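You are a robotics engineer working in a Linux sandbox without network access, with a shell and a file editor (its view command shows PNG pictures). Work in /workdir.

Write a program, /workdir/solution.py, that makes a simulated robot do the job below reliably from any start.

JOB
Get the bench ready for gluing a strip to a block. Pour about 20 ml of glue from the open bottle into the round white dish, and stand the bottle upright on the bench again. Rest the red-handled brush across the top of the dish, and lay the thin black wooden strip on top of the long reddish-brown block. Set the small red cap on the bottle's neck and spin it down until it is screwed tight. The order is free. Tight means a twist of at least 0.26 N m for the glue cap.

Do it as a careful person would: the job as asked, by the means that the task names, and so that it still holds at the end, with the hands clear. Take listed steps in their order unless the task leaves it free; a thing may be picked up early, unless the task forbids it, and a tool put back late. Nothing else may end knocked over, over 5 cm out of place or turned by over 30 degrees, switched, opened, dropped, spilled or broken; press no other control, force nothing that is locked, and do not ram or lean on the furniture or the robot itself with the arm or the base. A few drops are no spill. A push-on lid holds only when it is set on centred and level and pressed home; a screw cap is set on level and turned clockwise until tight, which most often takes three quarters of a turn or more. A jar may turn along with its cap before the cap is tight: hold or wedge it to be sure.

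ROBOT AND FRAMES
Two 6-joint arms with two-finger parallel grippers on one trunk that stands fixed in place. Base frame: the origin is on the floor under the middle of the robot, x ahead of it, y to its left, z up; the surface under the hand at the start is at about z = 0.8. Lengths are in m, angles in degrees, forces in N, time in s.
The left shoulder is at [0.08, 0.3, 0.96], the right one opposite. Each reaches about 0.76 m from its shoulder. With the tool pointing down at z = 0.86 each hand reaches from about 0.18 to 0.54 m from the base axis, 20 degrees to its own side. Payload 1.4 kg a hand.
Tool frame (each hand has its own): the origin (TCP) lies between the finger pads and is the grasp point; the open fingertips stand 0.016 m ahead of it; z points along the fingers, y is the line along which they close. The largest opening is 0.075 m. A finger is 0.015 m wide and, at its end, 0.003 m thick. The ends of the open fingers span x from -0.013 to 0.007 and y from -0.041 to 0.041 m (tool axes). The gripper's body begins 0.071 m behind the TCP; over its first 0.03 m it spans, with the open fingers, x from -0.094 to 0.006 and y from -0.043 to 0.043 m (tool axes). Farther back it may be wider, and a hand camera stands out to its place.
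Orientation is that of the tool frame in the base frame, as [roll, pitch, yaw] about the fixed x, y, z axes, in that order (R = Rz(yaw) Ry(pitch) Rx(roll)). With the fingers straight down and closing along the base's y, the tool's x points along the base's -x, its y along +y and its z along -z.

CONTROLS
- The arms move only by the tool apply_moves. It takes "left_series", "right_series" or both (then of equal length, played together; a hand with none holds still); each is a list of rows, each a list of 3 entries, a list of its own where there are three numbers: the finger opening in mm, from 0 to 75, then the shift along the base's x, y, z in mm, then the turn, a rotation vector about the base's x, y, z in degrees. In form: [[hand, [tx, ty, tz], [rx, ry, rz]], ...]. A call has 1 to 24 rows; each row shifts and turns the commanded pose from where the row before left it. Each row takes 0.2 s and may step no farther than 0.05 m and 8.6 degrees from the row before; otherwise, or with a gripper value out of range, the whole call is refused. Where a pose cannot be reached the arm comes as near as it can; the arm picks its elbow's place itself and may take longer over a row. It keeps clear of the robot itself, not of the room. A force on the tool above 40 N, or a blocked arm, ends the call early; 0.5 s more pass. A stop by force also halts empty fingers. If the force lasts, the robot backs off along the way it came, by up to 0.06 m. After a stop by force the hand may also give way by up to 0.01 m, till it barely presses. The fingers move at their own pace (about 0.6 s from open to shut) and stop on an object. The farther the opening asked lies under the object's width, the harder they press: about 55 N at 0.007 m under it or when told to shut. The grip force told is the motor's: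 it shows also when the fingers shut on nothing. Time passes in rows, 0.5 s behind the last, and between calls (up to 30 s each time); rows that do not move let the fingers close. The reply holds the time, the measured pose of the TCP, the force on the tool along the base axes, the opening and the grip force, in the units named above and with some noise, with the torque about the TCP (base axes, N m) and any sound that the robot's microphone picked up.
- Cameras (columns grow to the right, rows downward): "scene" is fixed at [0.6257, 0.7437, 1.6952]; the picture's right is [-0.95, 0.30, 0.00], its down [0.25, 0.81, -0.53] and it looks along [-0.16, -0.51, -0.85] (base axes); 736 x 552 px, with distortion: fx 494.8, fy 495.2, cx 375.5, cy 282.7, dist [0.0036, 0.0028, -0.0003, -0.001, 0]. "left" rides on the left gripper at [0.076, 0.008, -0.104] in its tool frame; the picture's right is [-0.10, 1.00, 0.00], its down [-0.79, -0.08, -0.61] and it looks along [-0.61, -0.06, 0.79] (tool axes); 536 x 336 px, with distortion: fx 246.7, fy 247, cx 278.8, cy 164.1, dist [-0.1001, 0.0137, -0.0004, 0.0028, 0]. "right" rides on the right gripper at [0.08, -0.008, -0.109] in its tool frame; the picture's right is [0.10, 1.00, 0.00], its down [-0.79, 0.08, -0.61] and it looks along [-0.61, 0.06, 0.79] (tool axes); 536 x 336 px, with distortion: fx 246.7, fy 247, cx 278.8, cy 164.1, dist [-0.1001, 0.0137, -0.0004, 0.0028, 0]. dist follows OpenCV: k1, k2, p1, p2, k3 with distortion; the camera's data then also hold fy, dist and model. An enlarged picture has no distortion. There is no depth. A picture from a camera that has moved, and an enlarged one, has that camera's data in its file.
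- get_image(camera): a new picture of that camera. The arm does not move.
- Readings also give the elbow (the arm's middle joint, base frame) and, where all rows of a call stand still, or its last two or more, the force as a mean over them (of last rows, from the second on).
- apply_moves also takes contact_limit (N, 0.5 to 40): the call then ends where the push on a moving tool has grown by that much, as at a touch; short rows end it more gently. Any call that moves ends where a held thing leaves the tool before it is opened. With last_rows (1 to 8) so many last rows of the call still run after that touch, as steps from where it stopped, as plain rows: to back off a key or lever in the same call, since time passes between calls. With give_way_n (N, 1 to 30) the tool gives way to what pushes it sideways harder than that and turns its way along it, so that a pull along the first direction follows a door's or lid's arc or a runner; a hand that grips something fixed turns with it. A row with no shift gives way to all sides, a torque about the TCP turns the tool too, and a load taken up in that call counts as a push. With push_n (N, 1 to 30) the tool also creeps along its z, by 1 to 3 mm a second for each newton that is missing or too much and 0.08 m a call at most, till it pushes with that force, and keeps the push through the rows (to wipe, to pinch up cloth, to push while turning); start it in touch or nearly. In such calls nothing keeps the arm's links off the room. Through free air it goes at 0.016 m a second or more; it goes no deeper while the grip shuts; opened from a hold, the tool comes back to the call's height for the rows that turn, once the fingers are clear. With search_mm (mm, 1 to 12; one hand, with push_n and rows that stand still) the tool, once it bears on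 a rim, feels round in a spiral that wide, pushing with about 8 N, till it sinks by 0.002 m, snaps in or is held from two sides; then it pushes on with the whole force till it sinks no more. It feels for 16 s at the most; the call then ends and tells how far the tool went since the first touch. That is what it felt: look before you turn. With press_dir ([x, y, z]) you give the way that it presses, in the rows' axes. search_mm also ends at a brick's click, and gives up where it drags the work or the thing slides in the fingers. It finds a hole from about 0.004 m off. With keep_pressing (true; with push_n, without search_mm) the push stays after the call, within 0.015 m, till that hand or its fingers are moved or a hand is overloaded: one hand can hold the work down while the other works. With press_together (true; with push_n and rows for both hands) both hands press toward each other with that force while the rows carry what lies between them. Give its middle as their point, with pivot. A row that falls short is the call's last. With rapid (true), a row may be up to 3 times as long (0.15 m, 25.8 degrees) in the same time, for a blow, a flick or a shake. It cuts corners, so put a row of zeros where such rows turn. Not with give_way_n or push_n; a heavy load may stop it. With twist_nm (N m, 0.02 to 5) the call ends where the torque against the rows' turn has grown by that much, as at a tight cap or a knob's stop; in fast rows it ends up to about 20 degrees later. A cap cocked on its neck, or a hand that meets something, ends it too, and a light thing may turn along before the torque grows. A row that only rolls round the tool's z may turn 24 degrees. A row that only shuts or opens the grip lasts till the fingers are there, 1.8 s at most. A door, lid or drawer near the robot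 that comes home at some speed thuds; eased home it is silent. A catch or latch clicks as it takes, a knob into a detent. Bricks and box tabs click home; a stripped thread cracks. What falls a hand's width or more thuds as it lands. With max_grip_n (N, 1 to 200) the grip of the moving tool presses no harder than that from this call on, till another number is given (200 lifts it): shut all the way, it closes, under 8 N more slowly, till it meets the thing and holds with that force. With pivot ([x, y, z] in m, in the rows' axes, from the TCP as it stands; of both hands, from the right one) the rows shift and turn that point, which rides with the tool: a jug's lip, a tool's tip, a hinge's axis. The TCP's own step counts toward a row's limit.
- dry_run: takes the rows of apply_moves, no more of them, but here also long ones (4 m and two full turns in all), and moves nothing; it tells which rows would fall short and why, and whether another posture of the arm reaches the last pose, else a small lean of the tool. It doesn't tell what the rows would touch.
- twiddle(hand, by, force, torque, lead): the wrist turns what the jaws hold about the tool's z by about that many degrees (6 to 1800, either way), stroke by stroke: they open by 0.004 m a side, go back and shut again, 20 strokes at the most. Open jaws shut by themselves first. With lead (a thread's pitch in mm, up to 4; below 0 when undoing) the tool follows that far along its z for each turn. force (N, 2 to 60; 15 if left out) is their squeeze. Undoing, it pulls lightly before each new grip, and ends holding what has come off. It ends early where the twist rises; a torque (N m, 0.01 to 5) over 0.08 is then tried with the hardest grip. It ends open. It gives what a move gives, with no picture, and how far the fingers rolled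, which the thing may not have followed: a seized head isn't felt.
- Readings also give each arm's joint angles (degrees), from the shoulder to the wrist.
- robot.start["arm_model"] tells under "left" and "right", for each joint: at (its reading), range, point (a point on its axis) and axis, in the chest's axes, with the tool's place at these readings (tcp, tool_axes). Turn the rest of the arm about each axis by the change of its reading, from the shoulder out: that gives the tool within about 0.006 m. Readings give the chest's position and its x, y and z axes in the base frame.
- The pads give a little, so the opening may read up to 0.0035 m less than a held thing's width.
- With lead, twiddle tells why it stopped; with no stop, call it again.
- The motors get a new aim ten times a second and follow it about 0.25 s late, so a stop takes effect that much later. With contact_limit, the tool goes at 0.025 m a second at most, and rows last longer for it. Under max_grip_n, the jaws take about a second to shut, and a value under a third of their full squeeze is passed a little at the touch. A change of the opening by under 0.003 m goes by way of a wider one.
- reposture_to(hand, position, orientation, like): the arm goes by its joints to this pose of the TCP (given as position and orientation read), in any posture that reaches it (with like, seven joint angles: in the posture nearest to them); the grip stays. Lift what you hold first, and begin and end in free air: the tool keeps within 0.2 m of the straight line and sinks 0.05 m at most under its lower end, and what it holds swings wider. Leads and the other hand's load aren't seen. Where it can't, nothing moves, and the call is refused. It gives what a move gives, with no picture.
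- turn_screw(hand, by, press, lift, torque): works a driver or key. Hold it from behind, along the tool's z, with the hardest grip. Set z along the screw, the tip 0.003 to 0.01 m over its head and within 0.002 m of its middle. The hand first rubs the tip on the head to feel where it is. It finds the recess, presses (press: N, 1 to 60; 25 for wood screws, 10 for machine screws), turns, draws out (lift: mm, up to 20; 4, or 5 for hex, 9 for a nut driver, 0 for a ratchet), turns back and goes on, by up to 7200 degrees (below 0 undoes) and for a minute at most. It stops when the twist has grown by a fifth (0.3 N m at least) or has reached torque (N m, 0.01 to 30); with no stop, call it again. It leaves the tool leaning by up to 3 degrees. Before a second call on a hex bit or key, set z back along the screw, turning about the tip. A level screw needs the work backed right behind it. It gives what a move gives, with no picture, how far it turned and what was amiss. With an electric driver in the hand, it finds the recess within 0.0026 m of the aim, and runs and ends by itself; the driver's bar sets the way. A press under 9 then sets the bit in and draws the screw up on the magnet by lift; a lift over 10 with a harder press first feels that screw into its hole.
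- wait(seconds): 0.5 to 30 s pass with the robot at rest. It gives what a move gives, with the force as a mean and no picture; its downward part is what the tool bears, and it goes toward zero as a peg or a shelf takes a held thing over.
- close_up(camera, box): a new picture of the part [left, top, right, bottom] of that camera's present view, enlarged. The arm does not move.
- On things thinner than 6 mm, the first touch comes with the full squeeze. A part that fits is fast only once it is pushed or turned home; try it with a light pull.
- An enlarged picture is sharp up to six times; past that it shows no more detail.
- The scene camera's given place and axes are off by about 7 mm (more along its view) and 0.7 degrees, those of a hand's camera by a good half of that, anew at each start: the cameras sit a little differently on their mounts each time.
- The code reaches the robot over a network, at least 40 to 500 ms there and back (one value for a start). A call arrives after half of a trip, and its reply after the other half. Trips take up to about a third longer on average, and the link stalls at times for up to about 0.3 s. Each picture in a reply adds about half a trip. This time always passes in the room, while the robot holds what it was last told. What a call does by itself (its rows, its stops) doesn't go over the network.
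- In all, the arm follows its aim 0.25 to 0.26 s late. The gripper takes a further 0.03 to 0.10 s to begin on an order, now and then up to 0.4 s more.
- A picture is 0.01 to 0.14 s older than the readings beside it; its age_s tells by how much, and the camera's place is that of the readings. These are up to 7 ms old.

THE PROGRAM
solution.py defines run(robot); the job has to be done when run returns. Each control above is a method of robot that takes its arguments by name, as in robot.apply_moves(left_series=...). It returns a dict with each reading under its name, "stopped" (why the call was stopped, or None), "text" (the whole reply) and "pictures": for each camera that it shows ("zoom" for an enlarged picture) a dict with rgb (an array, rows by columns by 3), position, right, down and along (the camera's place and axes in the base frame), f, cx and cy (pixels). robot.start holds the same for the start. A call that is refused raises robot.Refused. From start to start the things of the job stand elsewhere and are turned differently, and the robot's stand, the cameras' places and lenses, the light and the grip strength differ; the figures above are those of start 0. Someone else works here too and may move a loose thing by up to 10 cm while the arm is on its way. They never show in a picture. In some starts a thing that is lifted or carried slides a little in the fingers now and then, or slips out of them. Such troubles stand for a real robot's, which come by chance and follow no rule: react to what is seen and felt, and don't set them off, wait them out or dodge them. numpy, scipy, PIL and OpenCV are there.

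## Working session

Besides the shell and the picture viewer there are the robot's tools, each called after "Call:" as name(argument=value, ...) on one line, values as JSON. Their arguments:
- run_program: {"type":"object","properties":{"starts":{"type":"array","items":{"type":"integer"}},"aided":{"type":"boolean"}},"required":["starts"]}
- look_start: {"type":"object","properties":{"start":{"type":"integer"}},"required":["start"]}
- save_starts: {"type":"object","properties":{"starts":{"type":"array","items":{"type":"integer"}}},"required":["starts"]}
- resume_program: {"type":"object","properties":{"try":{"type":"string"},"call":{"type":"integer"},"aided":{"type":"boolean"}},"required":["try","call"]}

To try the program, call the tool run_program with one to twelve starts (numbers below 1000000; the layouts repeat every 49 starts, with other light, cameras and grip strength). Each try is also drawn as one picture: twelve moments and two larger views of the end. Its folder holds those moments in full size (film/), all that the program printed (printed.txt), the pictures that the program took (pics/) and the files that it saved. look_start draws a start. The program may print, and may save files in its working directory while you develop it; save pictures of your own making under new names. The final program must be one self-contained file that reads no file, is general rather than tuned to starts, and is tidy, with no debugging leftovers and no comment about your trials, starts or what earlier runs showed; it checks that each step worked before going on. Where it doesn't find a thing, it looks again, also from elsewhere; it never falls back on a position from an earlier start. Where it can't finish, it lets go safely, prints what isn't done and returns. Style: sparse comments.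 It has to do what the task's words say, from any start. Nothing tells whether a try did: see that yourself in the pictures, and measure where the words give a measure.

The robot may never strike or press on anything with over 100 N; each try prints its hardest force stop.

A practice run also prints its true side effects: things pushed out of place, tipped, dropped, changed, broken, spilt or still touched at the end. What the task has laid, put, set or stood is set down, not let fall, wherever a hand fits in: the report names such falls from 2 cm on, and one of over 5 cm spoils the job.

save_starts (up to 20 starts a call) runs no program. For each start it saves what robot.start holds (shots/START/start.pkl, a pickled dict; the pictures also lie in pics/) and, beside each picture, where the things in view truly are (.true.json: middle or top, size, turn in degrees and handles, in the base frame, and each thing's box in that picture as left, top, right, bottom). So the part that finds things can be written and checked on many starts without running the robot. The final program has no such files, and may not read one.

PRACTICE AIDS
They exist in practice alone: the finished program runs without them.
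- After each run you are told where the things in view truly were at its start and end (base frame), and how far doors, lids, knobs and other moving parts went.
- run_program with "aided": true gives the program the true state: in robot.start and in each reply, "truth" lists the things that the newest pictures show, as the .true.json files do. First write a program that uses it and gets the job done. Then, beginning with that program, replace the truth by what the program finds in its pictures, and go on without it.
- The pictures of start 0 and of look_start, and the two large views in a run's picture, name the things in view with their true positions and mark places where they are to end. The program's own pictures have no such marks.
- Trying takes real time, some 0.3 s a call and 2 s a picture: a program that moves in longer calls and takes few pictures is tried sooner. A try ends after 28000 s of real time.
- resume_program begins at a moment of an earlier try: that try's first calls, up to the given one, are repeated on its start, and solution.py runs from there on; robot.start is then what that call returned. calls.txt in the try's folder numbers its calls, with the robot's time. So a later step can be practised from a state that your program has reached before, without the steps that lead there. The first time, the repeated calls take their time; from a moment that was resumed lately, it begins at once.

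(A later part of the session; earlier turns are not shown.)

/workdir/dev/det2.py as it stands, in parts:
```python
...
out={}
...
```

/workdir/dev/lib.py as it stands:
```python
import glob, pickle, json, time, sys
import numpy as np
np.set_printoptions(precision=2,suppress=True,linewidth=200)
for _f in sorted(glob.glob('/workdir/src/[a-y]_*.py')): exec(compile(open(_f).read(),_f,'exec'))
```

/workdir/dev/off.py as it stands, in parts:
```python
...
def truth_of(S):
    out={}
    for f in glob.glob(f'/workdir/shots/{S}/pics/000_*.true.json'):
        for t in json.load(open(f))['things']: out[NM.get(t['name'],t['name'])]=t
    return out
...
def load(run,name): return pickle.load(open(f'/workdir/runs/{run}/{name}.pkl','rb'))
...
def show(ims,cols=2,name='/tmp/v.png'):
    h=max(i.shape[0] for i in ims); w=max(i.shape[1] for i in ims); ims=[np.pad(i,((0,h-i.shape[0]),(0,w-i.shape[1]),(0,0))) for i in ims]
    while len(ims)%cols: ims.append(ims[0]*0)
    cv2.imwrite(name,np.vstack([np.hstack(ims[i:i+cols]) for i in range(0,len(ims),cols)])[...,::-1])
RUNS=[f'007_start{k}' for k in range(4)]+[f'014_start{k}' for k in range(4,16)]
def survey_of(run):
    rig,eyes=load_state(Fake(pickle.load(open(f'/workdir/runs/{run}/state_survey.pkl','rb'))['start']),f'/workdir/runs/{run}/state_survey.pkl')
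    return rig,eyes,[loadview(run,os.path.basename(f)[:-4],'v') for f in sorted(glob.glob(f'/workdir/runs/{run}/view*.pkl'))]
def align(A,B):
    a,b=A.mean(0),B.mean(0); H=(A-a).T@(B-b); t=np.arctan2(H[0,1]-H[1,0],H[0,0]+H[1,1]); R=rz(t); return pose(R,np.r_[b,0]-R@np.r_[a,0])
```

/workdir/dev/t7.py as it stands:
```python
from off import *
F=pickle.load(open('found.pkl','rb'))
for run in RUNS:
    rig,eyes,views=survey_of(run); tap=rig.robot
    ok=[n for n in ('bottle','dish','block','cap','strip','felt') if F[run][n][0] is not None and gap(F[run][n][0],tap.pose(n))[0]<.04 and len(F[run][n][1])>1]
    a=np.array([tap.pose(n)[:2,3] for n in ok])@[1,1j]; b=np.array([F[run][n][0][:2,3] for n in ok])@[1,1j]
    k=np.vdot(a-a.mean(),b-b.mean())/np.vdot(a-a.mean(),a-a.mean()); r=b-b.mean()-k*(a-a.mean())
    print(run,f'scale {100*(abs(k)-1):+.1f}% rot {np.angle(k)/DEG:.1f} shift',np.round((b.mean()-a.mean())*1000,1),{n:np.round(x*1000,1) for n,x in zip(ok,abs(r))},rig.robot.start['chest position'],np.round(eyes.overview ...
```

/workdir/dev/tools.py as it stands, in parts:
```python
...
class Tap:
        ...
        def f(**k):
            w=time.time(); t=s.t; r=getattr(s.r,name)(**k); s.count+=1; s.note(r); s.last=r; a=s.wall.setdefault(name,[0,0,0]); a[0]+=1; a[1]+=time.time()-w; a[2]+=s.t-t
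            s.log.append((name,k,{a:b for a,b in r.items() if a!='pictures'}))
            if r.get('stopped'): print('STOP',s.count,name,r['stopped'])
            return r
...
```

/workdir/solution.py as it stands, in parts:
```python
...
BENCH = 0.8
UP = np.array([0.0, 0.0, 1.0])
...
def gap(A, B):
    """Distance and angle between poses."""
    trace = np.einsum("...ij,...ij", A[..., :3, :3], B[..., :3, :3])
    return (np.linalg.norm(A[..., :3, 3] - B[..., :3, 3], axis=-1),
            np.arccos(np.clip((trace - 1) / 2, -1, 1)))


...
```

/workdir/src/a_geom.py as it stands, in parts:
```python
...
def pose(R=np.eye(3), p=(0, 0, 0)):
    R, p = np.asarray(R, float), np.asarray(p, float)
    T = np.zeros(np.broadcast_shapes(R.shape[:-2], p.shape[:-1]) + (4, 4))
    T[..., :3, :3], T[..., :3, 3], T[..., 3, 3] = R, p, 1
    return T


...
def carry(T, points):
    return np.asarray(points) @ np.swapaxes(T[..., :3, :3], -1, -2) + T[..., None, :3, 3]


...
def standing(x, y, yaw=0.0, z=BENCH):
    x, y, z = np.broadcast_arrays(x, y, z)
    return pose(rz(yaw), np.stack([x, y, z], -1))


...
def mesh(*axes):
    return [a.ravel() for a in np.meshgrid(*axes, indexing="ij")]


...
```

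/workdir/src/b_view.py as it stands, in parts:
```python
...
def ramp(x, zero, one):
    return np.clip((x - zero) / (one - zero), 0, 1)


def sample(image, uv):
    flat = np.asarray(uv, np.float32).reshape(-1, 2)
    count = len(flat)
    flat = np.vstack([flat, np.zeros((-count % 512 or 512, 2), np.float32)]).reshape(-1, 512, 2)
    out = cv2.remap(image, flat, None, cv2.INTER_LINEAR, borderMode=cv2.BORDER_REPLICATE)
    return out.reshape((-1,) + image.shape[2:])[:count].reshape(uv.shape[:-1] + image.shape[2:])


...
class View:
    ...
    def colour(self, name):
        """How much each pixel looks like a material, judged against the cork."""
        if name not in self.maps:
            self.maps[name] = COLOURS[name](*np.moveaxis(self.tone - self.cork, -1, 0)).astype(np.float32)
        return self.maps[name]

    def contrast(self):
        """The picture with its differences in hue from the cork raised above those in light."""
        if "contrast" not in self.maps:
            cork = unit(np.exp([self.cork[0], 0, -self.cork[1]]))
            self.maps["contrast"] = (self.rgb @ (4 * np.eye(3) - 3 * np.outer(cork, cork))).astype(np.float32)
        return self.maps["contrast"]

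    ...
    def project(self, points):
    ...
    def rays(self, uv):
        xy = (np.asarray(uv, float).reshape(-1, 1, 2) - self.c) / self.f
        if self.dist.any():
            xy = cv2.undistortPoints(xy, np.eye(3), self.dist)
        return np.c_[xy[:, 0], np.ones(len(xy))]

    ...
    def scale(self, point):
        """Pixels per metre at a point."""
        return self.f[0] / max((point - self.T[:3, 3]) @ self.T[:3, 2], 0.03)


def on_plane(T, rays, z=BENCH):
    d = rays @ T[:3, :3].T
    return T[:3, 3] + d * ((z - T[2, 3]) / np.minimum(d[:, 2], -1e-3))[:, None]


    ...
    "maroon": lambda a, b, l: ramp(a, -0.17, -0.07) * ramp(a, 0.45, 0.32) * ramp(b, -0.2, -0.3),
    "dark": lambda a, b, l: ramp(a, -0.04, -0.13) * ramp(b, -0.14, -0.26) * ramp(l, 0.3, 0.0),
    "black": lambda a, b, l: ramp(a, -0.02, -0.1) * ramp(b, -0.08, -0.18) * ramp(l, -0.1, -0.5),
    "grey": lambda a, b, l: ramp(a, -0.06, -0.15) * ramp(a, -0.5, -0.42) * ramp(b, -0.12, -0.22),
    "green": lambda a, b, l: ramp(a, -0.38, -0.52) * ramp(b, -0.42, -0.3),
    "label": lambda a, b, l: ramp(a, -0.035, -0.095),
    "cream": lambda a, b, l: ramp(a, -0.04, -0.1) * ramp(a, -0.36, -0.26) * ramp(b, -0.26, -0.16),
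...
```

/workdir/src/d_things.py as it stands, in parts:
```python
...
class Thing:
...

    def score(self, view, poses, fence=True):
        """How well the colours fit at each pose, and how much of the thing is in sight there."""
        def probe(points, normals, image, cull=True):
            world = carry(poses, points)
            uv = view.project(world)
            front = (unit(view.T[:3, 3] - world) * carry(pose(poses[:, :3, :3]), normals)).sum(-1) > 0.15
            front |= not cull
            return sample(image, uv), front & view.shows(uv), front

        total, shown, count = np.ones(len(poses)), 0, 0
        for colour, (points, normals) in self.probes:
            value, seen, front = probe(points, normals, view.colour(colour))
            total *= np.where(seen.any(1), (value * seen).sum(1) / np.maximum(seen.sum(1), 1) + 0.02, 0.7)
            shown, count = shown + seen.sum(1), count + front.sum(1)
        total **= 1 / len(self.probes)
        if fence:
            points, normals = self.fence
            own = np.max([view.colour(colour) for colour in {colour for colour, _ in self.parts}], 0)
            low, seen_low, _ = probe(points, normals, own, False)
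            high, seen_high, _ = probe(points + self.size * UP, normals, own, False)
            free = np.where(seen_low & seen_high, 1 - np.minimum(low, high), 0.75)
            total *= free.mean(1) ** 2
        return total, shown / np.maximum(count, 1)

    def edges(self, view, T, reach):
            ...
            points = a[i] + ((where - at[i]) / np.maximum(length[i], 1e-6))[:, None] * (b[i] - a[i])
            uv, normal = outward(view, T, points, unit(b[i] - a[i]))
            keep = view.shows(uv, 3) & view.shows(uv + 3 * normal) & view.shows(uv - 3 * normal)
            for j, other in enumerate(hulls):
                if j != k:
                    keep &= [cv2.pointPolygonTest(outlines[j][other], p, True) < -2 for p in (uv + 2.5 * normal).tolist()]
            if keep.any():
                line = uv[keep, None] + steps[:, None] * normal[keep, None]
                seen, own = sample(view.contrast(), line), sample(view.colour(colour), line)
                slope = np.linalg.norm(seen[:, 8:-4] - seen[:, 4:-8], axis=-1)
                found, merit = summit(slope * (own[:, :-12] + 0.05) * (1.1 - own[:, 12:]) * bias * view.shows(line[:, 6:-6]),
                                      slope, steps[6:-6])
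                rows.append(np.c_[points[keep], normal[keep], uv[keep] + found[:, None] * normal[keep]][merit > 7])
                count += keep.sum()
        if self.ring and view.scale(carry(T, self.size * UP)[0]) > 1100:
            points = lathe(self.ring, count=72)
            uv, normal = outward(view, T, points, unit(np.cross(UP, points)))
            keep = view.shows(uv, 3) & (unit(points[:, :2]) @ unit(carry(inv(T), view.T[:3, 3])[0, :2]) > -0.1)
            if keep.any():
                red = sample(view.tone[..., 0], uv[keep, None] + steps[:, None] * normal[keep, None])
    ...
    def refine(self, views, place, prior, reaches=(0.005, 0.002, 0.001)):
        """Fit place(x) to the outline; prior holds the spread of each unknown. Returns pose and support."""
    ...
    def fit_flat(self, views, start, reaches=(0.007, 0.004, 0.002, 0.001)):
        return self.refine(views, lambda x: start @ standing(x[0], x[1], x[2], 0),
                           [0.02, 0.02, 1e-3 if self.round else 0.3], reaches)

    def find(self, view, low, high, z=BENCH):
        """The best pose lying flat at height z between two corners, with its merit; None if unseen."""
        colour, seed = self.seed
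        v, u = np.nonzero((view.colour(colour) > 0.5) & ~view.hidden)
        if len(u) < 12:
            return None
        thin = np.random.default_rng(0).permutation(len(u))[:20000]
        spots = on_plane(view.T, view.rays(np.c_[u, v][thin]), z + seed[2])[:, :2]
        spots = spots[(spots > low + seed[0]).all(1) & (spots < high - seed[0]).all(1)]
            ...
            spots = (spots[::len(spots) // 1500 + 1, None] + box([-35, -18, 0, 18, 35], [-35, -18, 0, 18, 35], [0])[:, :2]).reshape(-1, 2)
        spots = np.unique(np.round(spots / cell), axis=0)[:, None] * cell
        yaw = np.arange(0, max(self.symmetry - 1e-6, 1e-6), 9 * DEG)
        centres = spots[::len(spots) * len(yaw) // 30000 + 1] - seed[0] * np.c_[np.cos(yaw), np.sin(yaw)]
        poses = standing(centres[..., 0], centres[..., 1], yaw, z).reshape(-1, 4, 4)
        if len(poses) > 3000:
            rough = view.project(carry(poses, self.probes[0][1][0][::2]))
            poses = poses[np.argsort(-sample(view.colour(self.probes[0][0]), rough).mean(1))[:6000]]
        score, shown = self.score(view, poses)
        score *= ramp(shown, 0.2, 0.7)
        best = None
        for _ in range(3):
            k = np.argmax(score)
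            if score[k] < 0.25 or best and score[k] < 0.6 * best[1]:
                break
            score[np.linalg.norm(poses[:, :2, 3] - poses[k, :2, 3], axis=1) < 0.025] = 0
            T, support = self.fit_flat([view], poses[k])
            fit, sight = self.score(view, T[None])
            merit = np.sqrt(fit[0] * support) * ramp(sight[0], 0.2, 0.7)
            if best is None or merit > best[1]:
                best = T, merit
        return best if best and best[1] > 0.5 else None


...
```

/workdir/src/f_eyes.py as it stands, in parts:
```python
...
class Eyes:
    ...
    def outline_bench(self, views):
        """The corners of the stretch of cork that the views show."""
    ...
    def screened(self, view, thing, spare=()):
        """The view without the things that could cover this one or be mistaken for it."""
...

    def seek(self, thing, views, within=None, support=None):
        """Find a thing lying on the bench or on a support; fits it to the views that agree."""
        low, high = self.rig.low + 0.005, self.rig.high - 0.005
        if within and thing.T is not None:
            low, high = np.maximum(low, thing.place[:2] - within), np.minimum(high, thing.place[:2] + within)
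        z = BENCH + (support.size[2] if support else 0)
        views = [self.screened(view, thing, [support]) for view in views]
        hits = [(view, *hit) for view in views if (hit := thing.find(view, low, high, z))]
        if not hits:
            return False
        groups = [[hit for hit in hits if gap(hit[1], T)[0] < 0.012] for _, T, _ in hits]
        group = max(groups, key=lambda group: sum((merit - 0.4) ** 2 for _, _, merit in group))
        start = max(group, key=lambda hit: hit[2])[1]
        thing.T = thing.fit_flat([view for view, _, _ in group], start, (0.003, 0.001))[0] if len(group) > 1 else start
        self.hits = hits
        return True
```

```bash
cd /workdir; python - <<'E'
s=open('src/d_things.py').read()
s=s.replace('''            own = np.max([view.colour(colour) for colour in {colour for colour, _ in self.parts}], 0)
            low, seen_low, _ = probe(points, normals, own, False)
            high, seen_high, _ = probe(points + self.size * UP, normals, own, False)
            free = np.where(seen_low & seen_high, 1 - np.minimum(low, high), 0.75)
''','''            low, seen_low, _ = probe(points, normals, view.colour(ground), False)
            high, seen_high, _ = probe(points + self.size * UP, normals, view.colour(ground), False)
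            free = np.where(seen_low & seen_high, 0.15 + 0.85 * np.maximum(low, high), 0.8)
''').replace("def score(self, view, poses, fence=True):",'def score(self, view, poses, ground="cork"):').replace("        if fence:\n","        if ground:\n")
s=s.replace("def find(self, view, low, high, z=BENCH):",'def find(self, view, low, high, z=BENCH, ground="cork"):').replace("self.score(view, poses)\n","self.score(view, poses, ground)\n").replace("self.score(view, T[None])","self.score(view, T[None], ground)")
open('src/d_things.py','w').write(s)
s=open('src/f_eyes.py').read()
s=s.replace("low, high = self.rig.low + 0.005, self.rig.high - 0.005","low, high = self.rig.low, self.rig.high - [0.025, 0]")
s=s.replace('''        z = BENCH + (support.size[2] if support else 0)
''','''        z, ground = (BENCH + support.size[2], support.parts[0][0]) if support else (BENCH, "cork")
''').replace("thing.find(view, low, high, z)","thing.find(view, low, high, z, ground)")
open('src/f_eyes.py','w').write(s)
E
cd dev; python det2.py | grep -v edges; cat >> t7.py <<'E'
    th=rig.things['block']; T0,idx=F[run]['block']; out=[]
    for n,t in rig.things.items(): t.T=F[run][n][0]
    vs=[eyes.screened(v,th) for v in views if th.score(eyes.screened(v,th),T0[None])[1][0]>.5]
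    for sel in [vs]+[[v] for v in vs]:
        T,s=th.refine(sel,lambda x:T0@standing(x[0],x[1],x[2],0)@np.diag([1+x[3],1+x[4],1,1]),[.02,.02,.3,.05,.05],(.004,.002,.001)); out.append((np.linalg.norm(T[:3,:2],axis=0)-1)*100)
    print('     ',out[0],np.array(out)[1:,0])
E
python t7.py | sed 's/np.float64//g' | cut -c1-70
```

```text
   5s -0.2 | bottle 1.3 6/3 | dish 0.6 4/4 | block 1.0 -0d 6/6 | brush 3.5 1d 4/5 | cap 0.5 6/6 | strip 0.6 -0d 8/8 | felt 2.4 0d 3/6 !15:0.64 !15:0.64 !13:0.62
   4s -0.5 | bottle 3.5 2/4 !5:0.86 !5:0.84 !6:0.86 | dish 4.0 7/5 | block 5.6 -0d 1/5 !6:0.63 !6:0.78 !6:0.79 !6:0.57 !8:0.90 !14:0.76 | brush 2.0 0d 6/4 | cap 2.5 4/7 | strip 2.4 1d 5/5 | felt 5.0 1d 2/5 !5:0.77
   4s -1.6 | bottle 1.1 6/6 | dish 1.4 5/5 | block 2.3 0d 4/2 !6:0.62 !8:0.54 | brush 4.1 1d 3/3 !5:0.77 | cap 1.0 7/6 | strip 1.3 1d 3/3 | felt 1.0 0d 4/5 !7:0.73
   4s -0.3 | bottle 0.3 5/4 | dish 1.0 4/3 | block 0.5 -0d 3/4 !6:0.74 !6:0.80 | brush 2.5 -1d 6/4 | cap 0.5 5/6 | strip 0.1 0d 2/5 !5:0.66 !5:0.66 !5:0.88 | felt 2.6 -0d 4/5
   4s -1.0 | bottle 0.7 3/1 | dish 0.8 5/4 | block 0.8 0d 6/6 | brush 3.5 -0d 6/6 | cap 0.5 2/3 | strip 1.2 -1d 4/3 | felt 2.4 0d 5/5 !16:0.65
   3s -0.8 | bottle 0.8 4/3 | dish 0.3 7/6 | block 1.7 0d 3/3 | brush 2.6 1d 4/3 !13:0.53 | cap 1.3 2/3 | strip 3.3 6d 1/1 | felt 1.4 1d 3/6
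   4s -1.2 | bottle 0.3 5/5 !9:0.65 | dish 1.2 7/7 | block 4.0 1d 1/2 !5:0.61 !5:0.74 | brush 4.3 -3d 1/3 | cap 1.3 3/7 | strip 3.1 1d 2/4 | felt 2.0 1d 3/4
   4s -2.7 | bottle 0.4 4/4 | dish 0.9 6/5 | block 0.6 0d 5/4 !62:0.65 | brush 2.0 0d 5/6 !8:0.79 | cap 0.4 5/4 | strip 0.6 1d 3/3 !6:0.52 | felt 0.4 0d 4/4
   4s -0.1 | bottle 1.4 5/5 | dish 0.3 4/4 | block 1.7 0d 4/4 !27:0.57 !5:0.90 | brush 1.6 1d 4/3 | cap 1.6 4/6 | strip 3.5 -0d 3/3 | felt 1.2 0d 1/0
   5s 1.0 | bottle 0.4 6/5 !6:0.79 | dish 0.8 6/5 | block 0.7 0d 4/4 | brush 2.6 0d 5/5 !7:0.77 | cap 0.7 6/7 | strip 0.7 0d 3/4 !7:0.59 | felt 1.6 1d 5/7 !14:0.64 !14:0.64 !14:0.64
   3s 0.3 | bottle 0.3 5/5 | dish 2.2 5/5 | block 1.6 1d 3/2 | brush 2.4 -0d 3/3 | cap 0.6 3/2 | strip 0.7 0d 7/9 !10:0.51 | felt 1.4 0d 3/3 !17:0.65
   4s 1.5 | bottle 1.1 2/3 !5:0.79 | dish 0.2 5/5 | block 0.9 0d 6/6 | brush 2.7 -1d 5/3 | cap 0.7 5/5 | strip 0.3 -0d 5/5 | felt 2.2 -0d 4/6 !10:0.68
   5s -0.3 | bottle 1.4 8/6 | dish 1.5 4/5 !5:0.79 !5:0.79 | block 3.8 -0d 4/3 | brush 6.7 0d 1/3 !7:0.76 !6:0.78 | cap 1.4 6/6 | strip 2.0 1d 7/7 | felt 2.5 0d 3/7 !14:0.65 !14:0.65 !14:0.65 !6:0.74
   5s 2.0 | bottle 0.8 3/5 | dish 1.3 7/5 | block 0.4 -0d 6/5 | brush 3.1 0d 7/7 | cap 1.0 6/6 | strip 1.2 -1d 3/2 | felt 1.7 -0d 2/3
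   4s 0.7 | bottle 1.1 5/3 | dish 1.8 5/5 | block 0.5 0d 3/3 | brush 1.5 -1d 3/3 !6:0.70 !10:0.57 | cap 0.7 4/5 | strip 670.3 89d 0/4 !670:0.50 | felt 1.7 -0d 6/6
   4s 0.5 | bottle 0.5 7/6 | dish 1.1 4/4 | block 0.2 -0d 3/2 !33:0.65 | brush 2.4 -1d 4/4 !8:0.80 | cap 0.4 3/6 | strip 0.3 0d 3/3 | felt 1.6 0d 3/5 !16:0.54
007_start0 scale +0.3% rot -0.4 shift (-0.2-1.5j) {'bottle': (0.5), 'd
      [-0.41 -1.58] [-0.29 -0.27 -0.37 -0.64 -2.02 -0.04]
007_start1 scale +1.9% rot -0.7 shift (3.2-3.1j) {'bottle': (1.3), 'di
      [ 0.9  -2.06] [0.95 1.05 0.97 0.79 0.01 1.92 0.08]
007_start2 scale +0.5% rot -1.6 shift (0.9-13.6j) {'bottle': (0.5), 'd
      [-0.25 -1.11] [-0.14 -0.01 -0.03 -0.33 -0.02 -1.09]
007_start3 scale +0.1% rot -0.6 shift (-2.9-3.4j) {'bottle': (0.8), 'd
      [-3.18 -1.32] [-3.2  -0.31 -0.   -0.71 -0.55 -0.53]
014_start4 scale +0.2% rot -1.1 shift (-2.7-7.5j) {'bottle': (0.9), 'd
      [-0.52 -1.61] [-0.35 -0.51 -1.34 -0.04 -0.02 -0.38]
014_start5 scale -0.0% rot -0.7 shift (4.7-2.8j) {'bottle': (0.1), 'di
      [-1.7  -1.57] [-1.79 -0.6  -0.04]
014_start6 scale +0.1% rot -0.4 shift (3-5j) {'bottle': (0.3), 'dish':
      [ -0.47 -17.8 ] [-0.29  0.12 -0.22]
014_start7 scale -0.1% rot -2.7 shift (8.6-22.1j) {'bottle': (0.3), 'd
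      [-1.   -1.37] [-1.07 -0.93 -0.09 -0.09 -0.39 -0.79]
014_start8 scale -0.2% rot 0.0 shift (2.2-2.9j) {'bottle': (1.1), 'dis
      [-1.2  -1.35] [ 0.01 -1.02 -1.03 -0.96 -0.   -0.18 -3.27]
014_start9 scale -0.0% rot 0.9 shift (6.6+5.3j) {'bottle': (0.5), 'dis
      [-0.51 -1.87] [-0.44 -0.42 -0.29 -2.19]
014_start10 scale +0.6% rot 0.2 shift (-8.1+4.5j) {'bottle': (0.2), 'd
      [-0.27 -1.55] [-0.  -0.1 -0. ]
014_start11 scale -0.3% rot 1.3 shift (1.7+16.5j) {'bottle': (0.4), 'd
      [-0.87 -2.09] [-1.11 -0.63 -0.76 -0.74 -0.97 -0.05]
014_start12 scale +1.1% rot -0.2 shift (-2.1-2j) {'bottle': (0.1), 'di
      [0.77 0.19] [0.86 0.74 0.59 0.56]
014_start13 scale +0.2% rot 1.8 shift (0.5+14.7j) {'bottle': (0.2), 'd
      [-0.11 -1.35] [-3.86 -0.    0.03 -0.05 -0.13 -0.01]
014_start14 scale +0.4% rot 0.5 shift (-1.1+3.1j) {'bottle': (1.5), 'd
      [-0.5  -2.13] [-0.42 -2.2  -0.46]
014_start15 scale +0.2% rot 0.5 shift (-6.7+3.2j) {'bottle': (0.3), 'd
      [-3.   -1.33] [-3.02 -0.31 -0.03  0.  ]
```

```bash
cd /workdir/dev; cat > t8.py <<'E'
from off import *
F=pickle.load(open('found.pkl','rb')); ims=[]
for a in sys.argv[1:]:
    run,n=a.split(':'); run=[r for r in RUNS if r.endswith('start'+run)][0]
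    rig,eyes,views=survey_of(run); tap=rig.robot
    ok=[m for m in F[run] if F[run][m][0] is not None and gap(F[run][m][0],tap.pose(m))[0]<.04]
    A=align(np.array([tap.pose(m)[:2,3] for m in ok]),np.array([F[run][m][0][:2,3] for m in ok]))
    for m,t in rig.things.items(): t.T=A@tap.pose(m)
    th=rig.things[n]
    for k,v in enumerate(views):
        w=eyes.screened(v,th); sc,sh=th.score(w,th.T[None])
        if sh[0]<.75: continue
        T,s=th.fit_flat([w],th.T); f=th.find(w,rig.low,rig.high-[.025,0])
        c=v.project(carry(th.T,th.size*UP/2))[0]; r=v.scale(th.place)*th.size.max()*.65; z=110/r
        M=np.array([[z,0,110-z*c[0]],[0,z,110-z*c[1]]]); im=cv2.warpAffine(v.rgb,M,(220,220),flags=cv2.INTER_CUBIC)
        col=cv2.warpAffine(v.colour(th.seed[0])*~w.hidden,M,(220,220)); col=np.dstack([(col*255).astype(np.uint8)]*3)
        for _,part in th.parts: cv2.polylines(col,[np.round(cv2.convexHull((v.project(carry(T,part))*z+M[:,2]).astype(np.float32))*8).astype(np.int32)],True,(255,0,0),1,cv2.LINE_AA,3)
        cv2.putText(im,f'{a} v{k} {th.score(w,T[None])[0][0]:.2f} {s:.2f} {f[1] if f else 0:.2f}',(2,12),0,.42,(255,255,0),1); ims.append(np.vstack([im,col]))
        print(a,k,np.median(sample(v.tone-v.cork,v.project(carry(T,th.probes[0][1][0]))),0),v.cork)
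show(ims[:16],8)
E
python t8.py 14:strip 5:strip 6:strip 3:block 6:block
```

```text
14:strip 0 [-0.21 -0.41 -0.21] [0.22 0.38 4.58]
14:strip 10 [-0.22 -0.4  -0.15] [0.29 0.44 4.6 ]
14:strip 11 [-0.23 -0.42 -0.2 ] [0.32 0.45 4.45]
5:strip 0 [-0.21 -0.4  -0.21] [0.2  0.38 4.83]
6:strip 0 [-0.27 -0.46  0.37] [0.3  0.47 4.18]
6:strip 1 [-0.28 -0.46  0.52] [0.3  0.47 4.18]
6:strip 3 [-0.27 -0.46  0.57] [0.3  0.47 4.18]
6:strip 11 [-0.3  -0.47  0.14] [0.29 0.43 4.5 ]
3:block 0 [ 0.14 -0.41 -0.1 ] [0.29 0.41 4.68]
3:block 6 [ 0.17 -0.4  -0.16] [0.31 0.42 4.79]
3:block 9 [ 0.16 -0.38 -0.17] [0.26 0.38 4.66]
3:block 12 [ 0.16 -0.4  -0.14] [0.31 0.42 4.75]
6:block 0 [-0.04 -0.46  0.63] [0.3  0.47 4.18]
6:block 10 [ 0.17 -0.42  0.02] [0.3  0.46 4.65]
```

View /tmp/v.png

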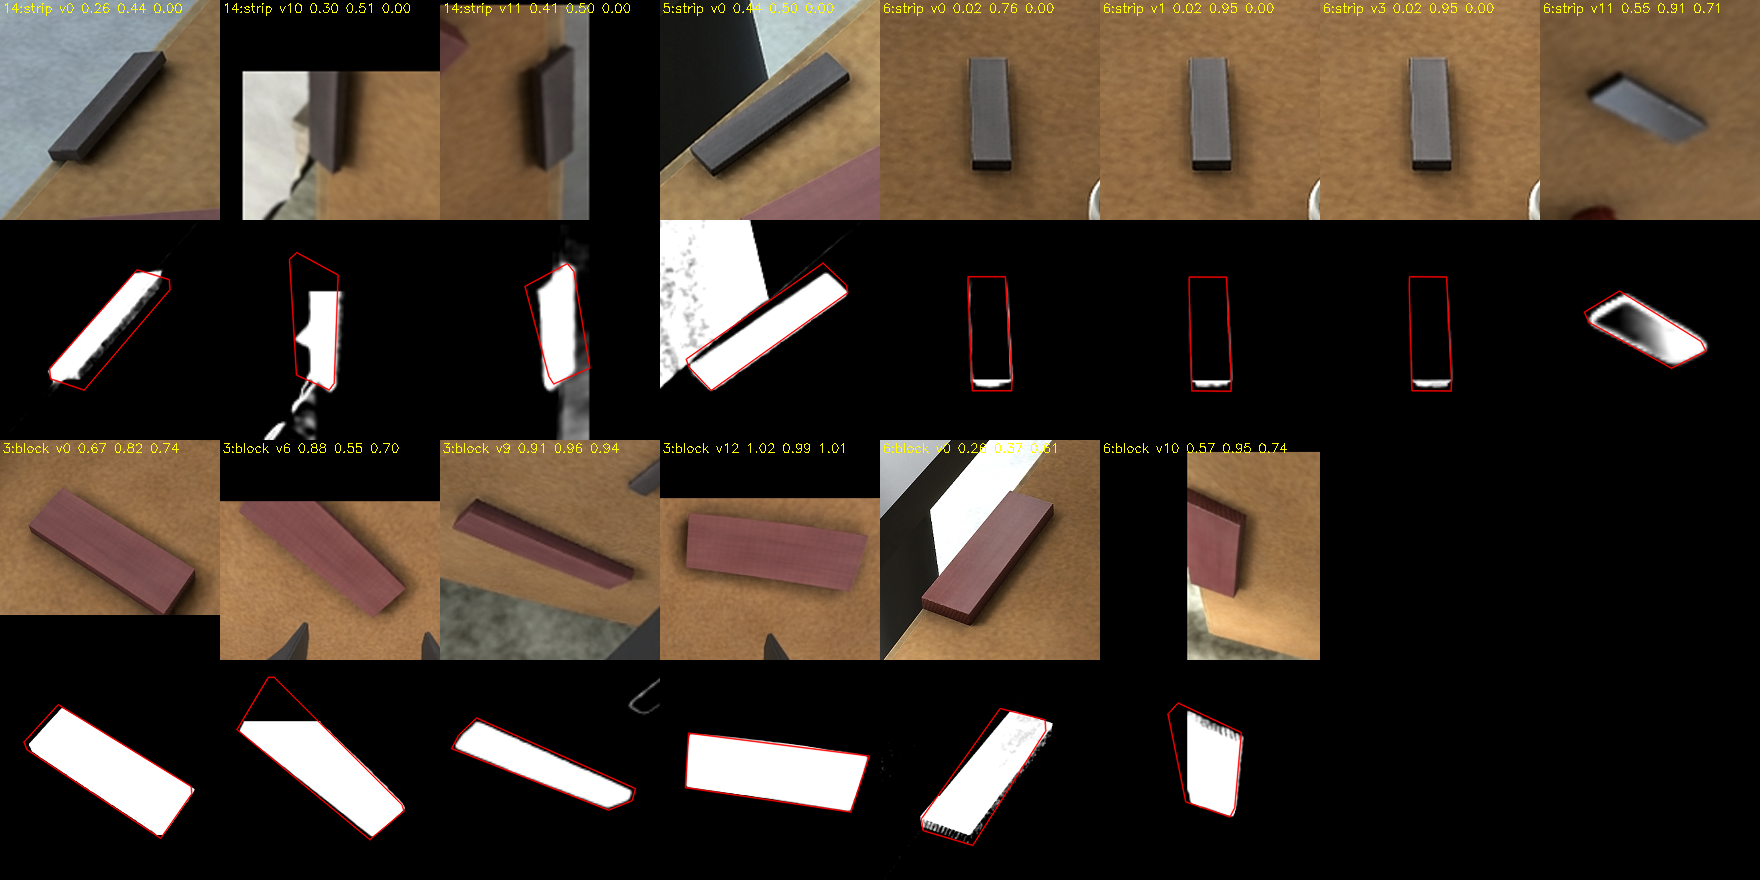

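```bash
cd /workdir/dev; cat > t9.py <<'E'
from off import *
import collections
C=collections.defaultdict(collections.Counter); edge=collections.defaultdict(list)
for S in range(40):
    t=truth_of(S); b=t['cork-faced assembly bench']
    for n in t:
        C[n][tuple(t[n]['size'])]+=1
        if 'centre' in t[n]: edge[n].append([t[n]['centre'][0]-b['top'][0]+.29,b['top'][0]+.29-t[n]['centre'][0],t[n]['centre'][1]-b['top'][1]+.62,b['top'][1]+.62-t[n]['centre'][1]])
for n in C: print(n,dict(C[n]),np.min(edge[n],0)*1000 if edge[n] else '')
E
python t9.py
```

```text
bottle {(0.053, 0.053, 0.114): 40} [ 72. 176. 337. 435.]
dish {(0.07, 0.068, 0.035): 40} [ 70.  63. 194. 610.]
cork-faced assembly bench {(0.58, 1.24): 40} 
brush {(0.165, 0.03, 0.016): 40} [ 30. 187. 659.  90.]
strip {(0.089, 0.02, 0.007): 40} [ -1. 318. 247. 474.]
block {(0.195, 0.06, 0.018): 40} [ 27. 285.  25. 692.]
cap {(0.029, 0.029, 0.024): 40} [111. 255. 521. 325.]
felt {(0.07, 0.05, 0.03): 40} [281.  85. 541. 305.]
```

```bash
cd /workdir; python - <<'E'
s=open('src/b_view.py').read()
s=s.replace('''    "dark": lambda a, b, l: ramp(a, -0.04, -0.13) * ramp(b, -0.14, -0.26) * ramp(l, 0.3, 0.0),
''','''    "ebony": lambda a, b, l: ramp(a, -0.04, -0.13) * ramp(b, -0.14, -0.26) * ramp(l, 1.1, 0.6),
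    "shade": lambda a, b, l: ramp(l, -0.7, -1.1),
''').replace('''    "green": lambda a, b, l: ramp(a, -0.38, -0.52) * ramp(b, -0.42, -0.3),
''','')
open('src/b_view.py','w').write(s)
s=open('src/d_things.py').read()
s=s.replace('"dark"','"ebony"')
s=s.replace('''                seen, own = sample(view.contrast(), line), sample(view.colour(colour), line)
''','''                seen, own = sample(view.contrast(), line), sample(view.colour(colour), line)
                if self.name in ("block", "strip", "cap"):
                    own = np.maximum(own, sample(view.colour("shade"), line))
''')
s=s.replace('''            low, seen_low, _ = probe(points, normals, view.colour(ground), False)
            high, seen_high, _ = probe(points + self.size * UP, normals, view.colour(ground), False)
            free = np.where(seen_low & seen_high, 0.15 + 0.85 * np.maximum(low, high), 0.8)
''','''            low, seen_low, _ = probe(points, normals, ground, False)
            high, seen_high, _ = probe(points + self.size * UP, normals, ground, False)
            free = np.where(seen_low & seen_high, 0.15 + 0.85 * np.maximum(low, high), 0.8)
''').replace('def score(self, view, poses, ground="cork"):','def score(self, view, poses, ground=None):').replace("        if ground:\n","        if ground is not None:\n")
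s=s.replace('''    def find(self, view, low, high, z=BENCH, ground="cork"):''','''    def find(self, view, low, high, z, ground):''')
open('src/d_things.py','w').write(s)
s=open('src/f_eyes.py').read()
s=s.replace("low, high = self.rig.low, self.rig.high - [0.025, 0]","low, high = self.rig.low - 0.012, self.rig.high - [0.025, 0]")
s=s.replace('''        z, ground = (BENCH + support.size[2], support.parts[0][0]) if support else (BENCH, "cork")
''','''        z = BENCH + (support.size[2] if support else 0)
''').replace("thing.find(view, low, high, z, ground)","thing.find(view, low, high, z, self.ground(view, support))")
s=s.replace('''    def seek(self''','''    def ground(self, view, support=None):
        """Where the view shows what may lie around a thing: cork, its support, or the drop at the front."""
        height, width = view.shape
        v, u = mesh(np.arange(0, height, 4) + 1.5, np.arange(0, width, 4) + 1.5)
        beyond = on_plane(view.T, view.rays(np.c_[u, v]))[:, 0] < self.rig.low[0] + 0.012
        beyond = cv2.resize(0.85 * beyond.reshape(-(-height // 4), -1).astype(np.float32), (width, height))
        return np.max([view.colour("cork"), beyond] + ([view.colour(support.parts[0][0])] if support else []), 0)

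    def seek(self''')
open('src/f_eyes.py','w').write(s)
s=open('dev/t8.py').read()
s=s.replace("th.find(w,rig.low,rig.high-[.025,0])","th.find(w,rig.low-.012,rig.high-[.025,0],BENCH,eyes.ground(w))").replace("th.score(w,T[None])","th.score(w,T[None],eyes.ground(w))").replace("tap=rig.robot\n","tap=rig.robot; eyes.outline_bench(views)\n")
open('dev/t8.py','w').write(s)
E
cd dev; python det2.py | grep -v edges;python t7.py | sed 's/np.float64//g' | cut -c1-70
```

```text
   6s -0.2 | bottle 1.4 6/3 | dish 0.6 4/4 | block 1.1 -0d 6/6 | brush 3.4 1d 4/5 | cap 0.6 7/6 | strip 0.6 -0d 8/8 !283:0.61 !357:0.63 !447:0.57 !578:0.61 !558:0.60 !493:0.66 | felt 2.4 0d 1/6
   5s -0.5 | bottle 3.6 2/4 !5:0.86 !5:0.84 !6:0.86 | dish 4.0 7/5 | block 5.6 -0d 2/5 !6:0.81 !6:0.78 !6:0.80 !67:0.51 !7:0.92 | brush 2.0 0d 6/4 | cap 2.6 4/7 | strip 2.3 0d 5/5 !511:0.54 !753:0.65 !651:0.53 !345:0.61 !382:0.57 !157:0.59 | felt 4.8 0d 2/5
   4s -1.6 | bottle 1.1 6/6 | dish 1.3 5/5 | block 2.3 0d 4/2 !6:0.61 !8:0.54 | brush 4.2 1d 3/3 !5:0.77 | cap 1.0 7/6 | strip 1.3 1d 3/3 !493:0.58 !526:0.54 !331:0.57 | felt 1.0 0d 3/5
   5s -0.3 | bottle 2.2 5/4 | dish 0.9 4/3 | block 2.2 -0d 4/4 !6:0.77 | brush 2.3 -1d 6/4 | cap 2.4 6/6 | strip 2.4 0d 3/5 !537:0.57 !742:0.66 !441:0.75 !7:0.88 !279:0.79 !7:0.94 | felt 11.0 -89d 1/3 !11:0.67
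   5s -0.9 | bottle 0.4 3/1 | dish 1.3 5/4 | block 0.7 0d 6/6 | brush 3.4 -0d 6/6 | cap 0.5 2/3 | strip 0.9 0d 4/3 !558:0.57 !804:0.54 !104:0.52 !615:0.60 !481:0.61 | felt 2.4 -1d 2/5 !16:0.65
   4s -0.5 | bottle 0.3 4/3 | dish 1.5 7/6 | block 0.6 0d 3/3 | brush 1.8 1d 4/3 !12:0.53 | cap 1.1 2/3 | strip 407.4 8d 1/2 !402:0.56 !474:0.54 !407:0.79 !550:0.75 !337:0.58 !192:0.60 | felt 1.4 0d 2/6
   5s -0.7 | bottle 0.5 5/5 !9:0.65 | dish 1.0 7/7 | block 2.5 0d 2/2 !6:0.77 | brush 3.6 -2d 1/3 !6:0.59 | cap 1.1 3/7 | strip 1.5 0d 5/4 !564:0.55 !662:0.57 !596:0.67 | felt 2.6 1d 2/4
   5s -2.7 | bottle 0.4 4/4 | dish 0.8 5/5 | block 0.3 0d 5/4 !62:0.65 | brush 2.1 0d 5/6 !8:0.79 | cap 0.5 5/4 | strip 0.5 1d 4/3 !345:0.58 !227:0.60 !561:0.54 !276:0.57 | felt 1.4 0d 1/4
   5s 0.1 | bottle 0.9 5/5 | dish 0.5 4/4 | block 1.4 -0d 6/4 !28:0.57 | brush 1.4 1d 4/3 | cap 0.7 5/6 | strip 0.3 -0d 2/3 !173:0.56 !446:0.51 !462:0.55 !510:0.54 !5:0.87 !179:0.57 !303:0.63 | felt MISS
   6s 1.1 | bottle 0.4 6/5 !6:0.79 | dish 0.9 6/5 | block 0.6 0d 4/4 | brush 2.5 0d 5/5 !7:0.77 | cap 0.9 6/7 | strip 0.8 -0d 3/4 !422:0.67 !306:0.50 !670:0.51 !524:0.56 !214:0.61 !179:0.57 | felt 1.3 0d 3/7 !14:0.64 !14:0.64
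   5s 0.3 | bottle 0.5 5/5 | dish 2.1 5/5 | block 1.6 1d 3/2 | brush 2.4 -0d 3/3 | cap 0.7 3/2 | strip 0.8 0d 8/9 !652:0.54 !770:0.54 !10:0.51 !457:0.58 | felt 2.2 1d 1/3 !15:0.62
   5s 1.5 | bottle 1.1 2/3 !5:0.79 | dish 0.2 5/5 | block 0.9 0d 6/6 | brush 2.7 -1d 5/3 | cap 0.7 5/5 | strip 0.3 -0d 5/5 !531:0.58 !479:0.59 !544:0.59 !337:0.63 !363:0.63 | felt 2.2 -0d 4/6
   5s -0.3 | bottle 1.6 8/6 | dish 1.6 4/5 !5:0.79 !5:0.79 | block 3.6 -0d 4/3 | brush 6.7 0d 1/3 !7:0.76 !6:0.78 | cap 1.0 6/6 | strip 1.8 0d 7/7 !694:0.54 !348:0.57 !525:0.58 | felt 0.8 0d 2/7 !14:0.65 !14:0.65 !6:0.74
   5s 2.0 | bottle 0.8 3/5 | dish 1.3 6/5 | block 0.3 -0d 6/5 | brush 3.1 0d 7/7 | cap 1.0 6/6 | strip 1.0 -1d 2/2 !327:0.58 !776:0.51 !455:0.66 !329:0.70 !204:0.79 | felt 1.6 -0d 2/3
   5s 0.7 | bottle 0.6 5/3 | dish 2.3 4/5 | block 0.6 0d 3/3 | brush 1.2 -1d 3/3 !5:0.70 !10:0.57 | cap 0.6 6/5 | strip 111.8 -2d 0/2 !5:0.68 !417:0.54 !303:0.54 !449:0.60 !326:0.58 !428:0.60 !150:0.55 !112:0.68 !196:0.62 !304:0.60 | felt 2.7 -0d 4/6
   4s 0.5 | bottle 0.6 7/6 | dish 1.1 4/4 | block 0.2 -0d 3/2 !33:0.65 | brush 2.4 -1d 4/4 !8:0.80 | cap 0.5 4/6 | strip 0.3 0d 3/3 !540:0.63 !303:0.57 !275:0.55 !658:0.59 !692:0.69 !505:0.58 | felt 1.5 -0d 1/5
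007_start0 scale +0.1% rot -0.3 shift (-0.8-1.5j) {'bottle': (0.8), 'd
      [-0.42 -1.58] [-0.31 -0.28 -0.42 -0.72 -1.99 -0.04]
007_start1 scale +1.9% rot -0.7 shift (3.3-3.2j) {'bottle': (1.4), 'di
      [ 0.88 -2.16] [0.94 1.04 0.96 0.79 0.01 2.07 0.08]
007_start2 scale +0.5% rot -1.6 shift (0.9-13.6j) {'bottle': (0.5), 'd
      [-0.27 -1.12] [-0.14 -0.01 -0.03 -0.33 -0.02 -1.12]
007_start3 scale -0.1% rot -0.5 shift (-3.5-3j) {'bottle': (0.4), 'dis
      [-0.56 -1.3 ] [ 1.03  0.12 -0.   -0.72 -0.52 -0.53]
014_start4 scale +0.2% rot -1.0 shift (-2.4-7.5j) {'bottle': (0.6), 'd
      [-0.52 -1.57] [-0.36 -0.51 -1.34 -0.04 -0.03 -0.39]
014_start5 scale -0.0% rot -0.6 shift (4.7-2.8j) {'bottle': (0.1), 'di
      [-1.72  0.53] [-1.73 -0.58 -0.07]
014_start6 scale +0.5% rot -0.4 shift (2.2-4.4j) {'bottle': (1.1), 'di
      [-0.41 -1.05] [-0.27  0.09 -0.22]
014_start7 scale -0.1% rot -2.6 shift (7.2-20.4j) {'bottle': (0.1), 'd
      [-0.98 -1.36] [-0.99 -0.93 -0.1  -0.1  -0.39 -0.79]
014_start8 scale -0.3% rot 0.2 shift (2.4-3.7j) {'bottle': (0.1), 'dis
      [-1.18 -1.26] [ 0.   -1.12 -1.05 -0.99 -0.   -0.17 -3.26]
014_start9 scale -0.1% rot 0.9 shift (6.5+5.2j) {'bottle': (0.5), 'dis
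      [-0.47 -1.89] [-0.44 -0.41 -0.34  0.99]
014_start10 scale +0.5% rot 0.3 shift (-8.1+4.1j) {'bottle': (0.3), 'd
      [-0.36  4.31] [-0.   -0.08  0.  ]
014_start11 scale -0.3% rot 1.3 shift (1.7+16.5j) {'bottle': (0.4), 'd
      [-0.87 -2.09] [-1.11 -0.63 -0.76 -0.74 -0.97 -0.05]
014_start12 scale +0.9% rot -0.1 shift (-2.4-2.1j) {'bottle': (0.7), '
      [0.82 0.51] [0.96 0.77 0.58 0.55]
014_start13 scale +0.3% rot 1.8 shift (0.5+14.7j) {'bottle': (0.2), 'd
      [-0.11 -1.35] [-3.74 -0.    0.03 -0.05 -0.13 -0.01]
014_start14 scale +0.6% rot 0.6 shift (-1.3+3.6j) {'bottle': (1.0), 'd
      [-0.45 -1.87] [-0.41 -2.19 -0.53]
014_start15 scale +0.1% rot 0.5 shift (-6.7+2.9j) {'bottle': (0.2), 'd
      [-0.23 -1.35] [ 2.11  0.23 -0.03  0.01]
```

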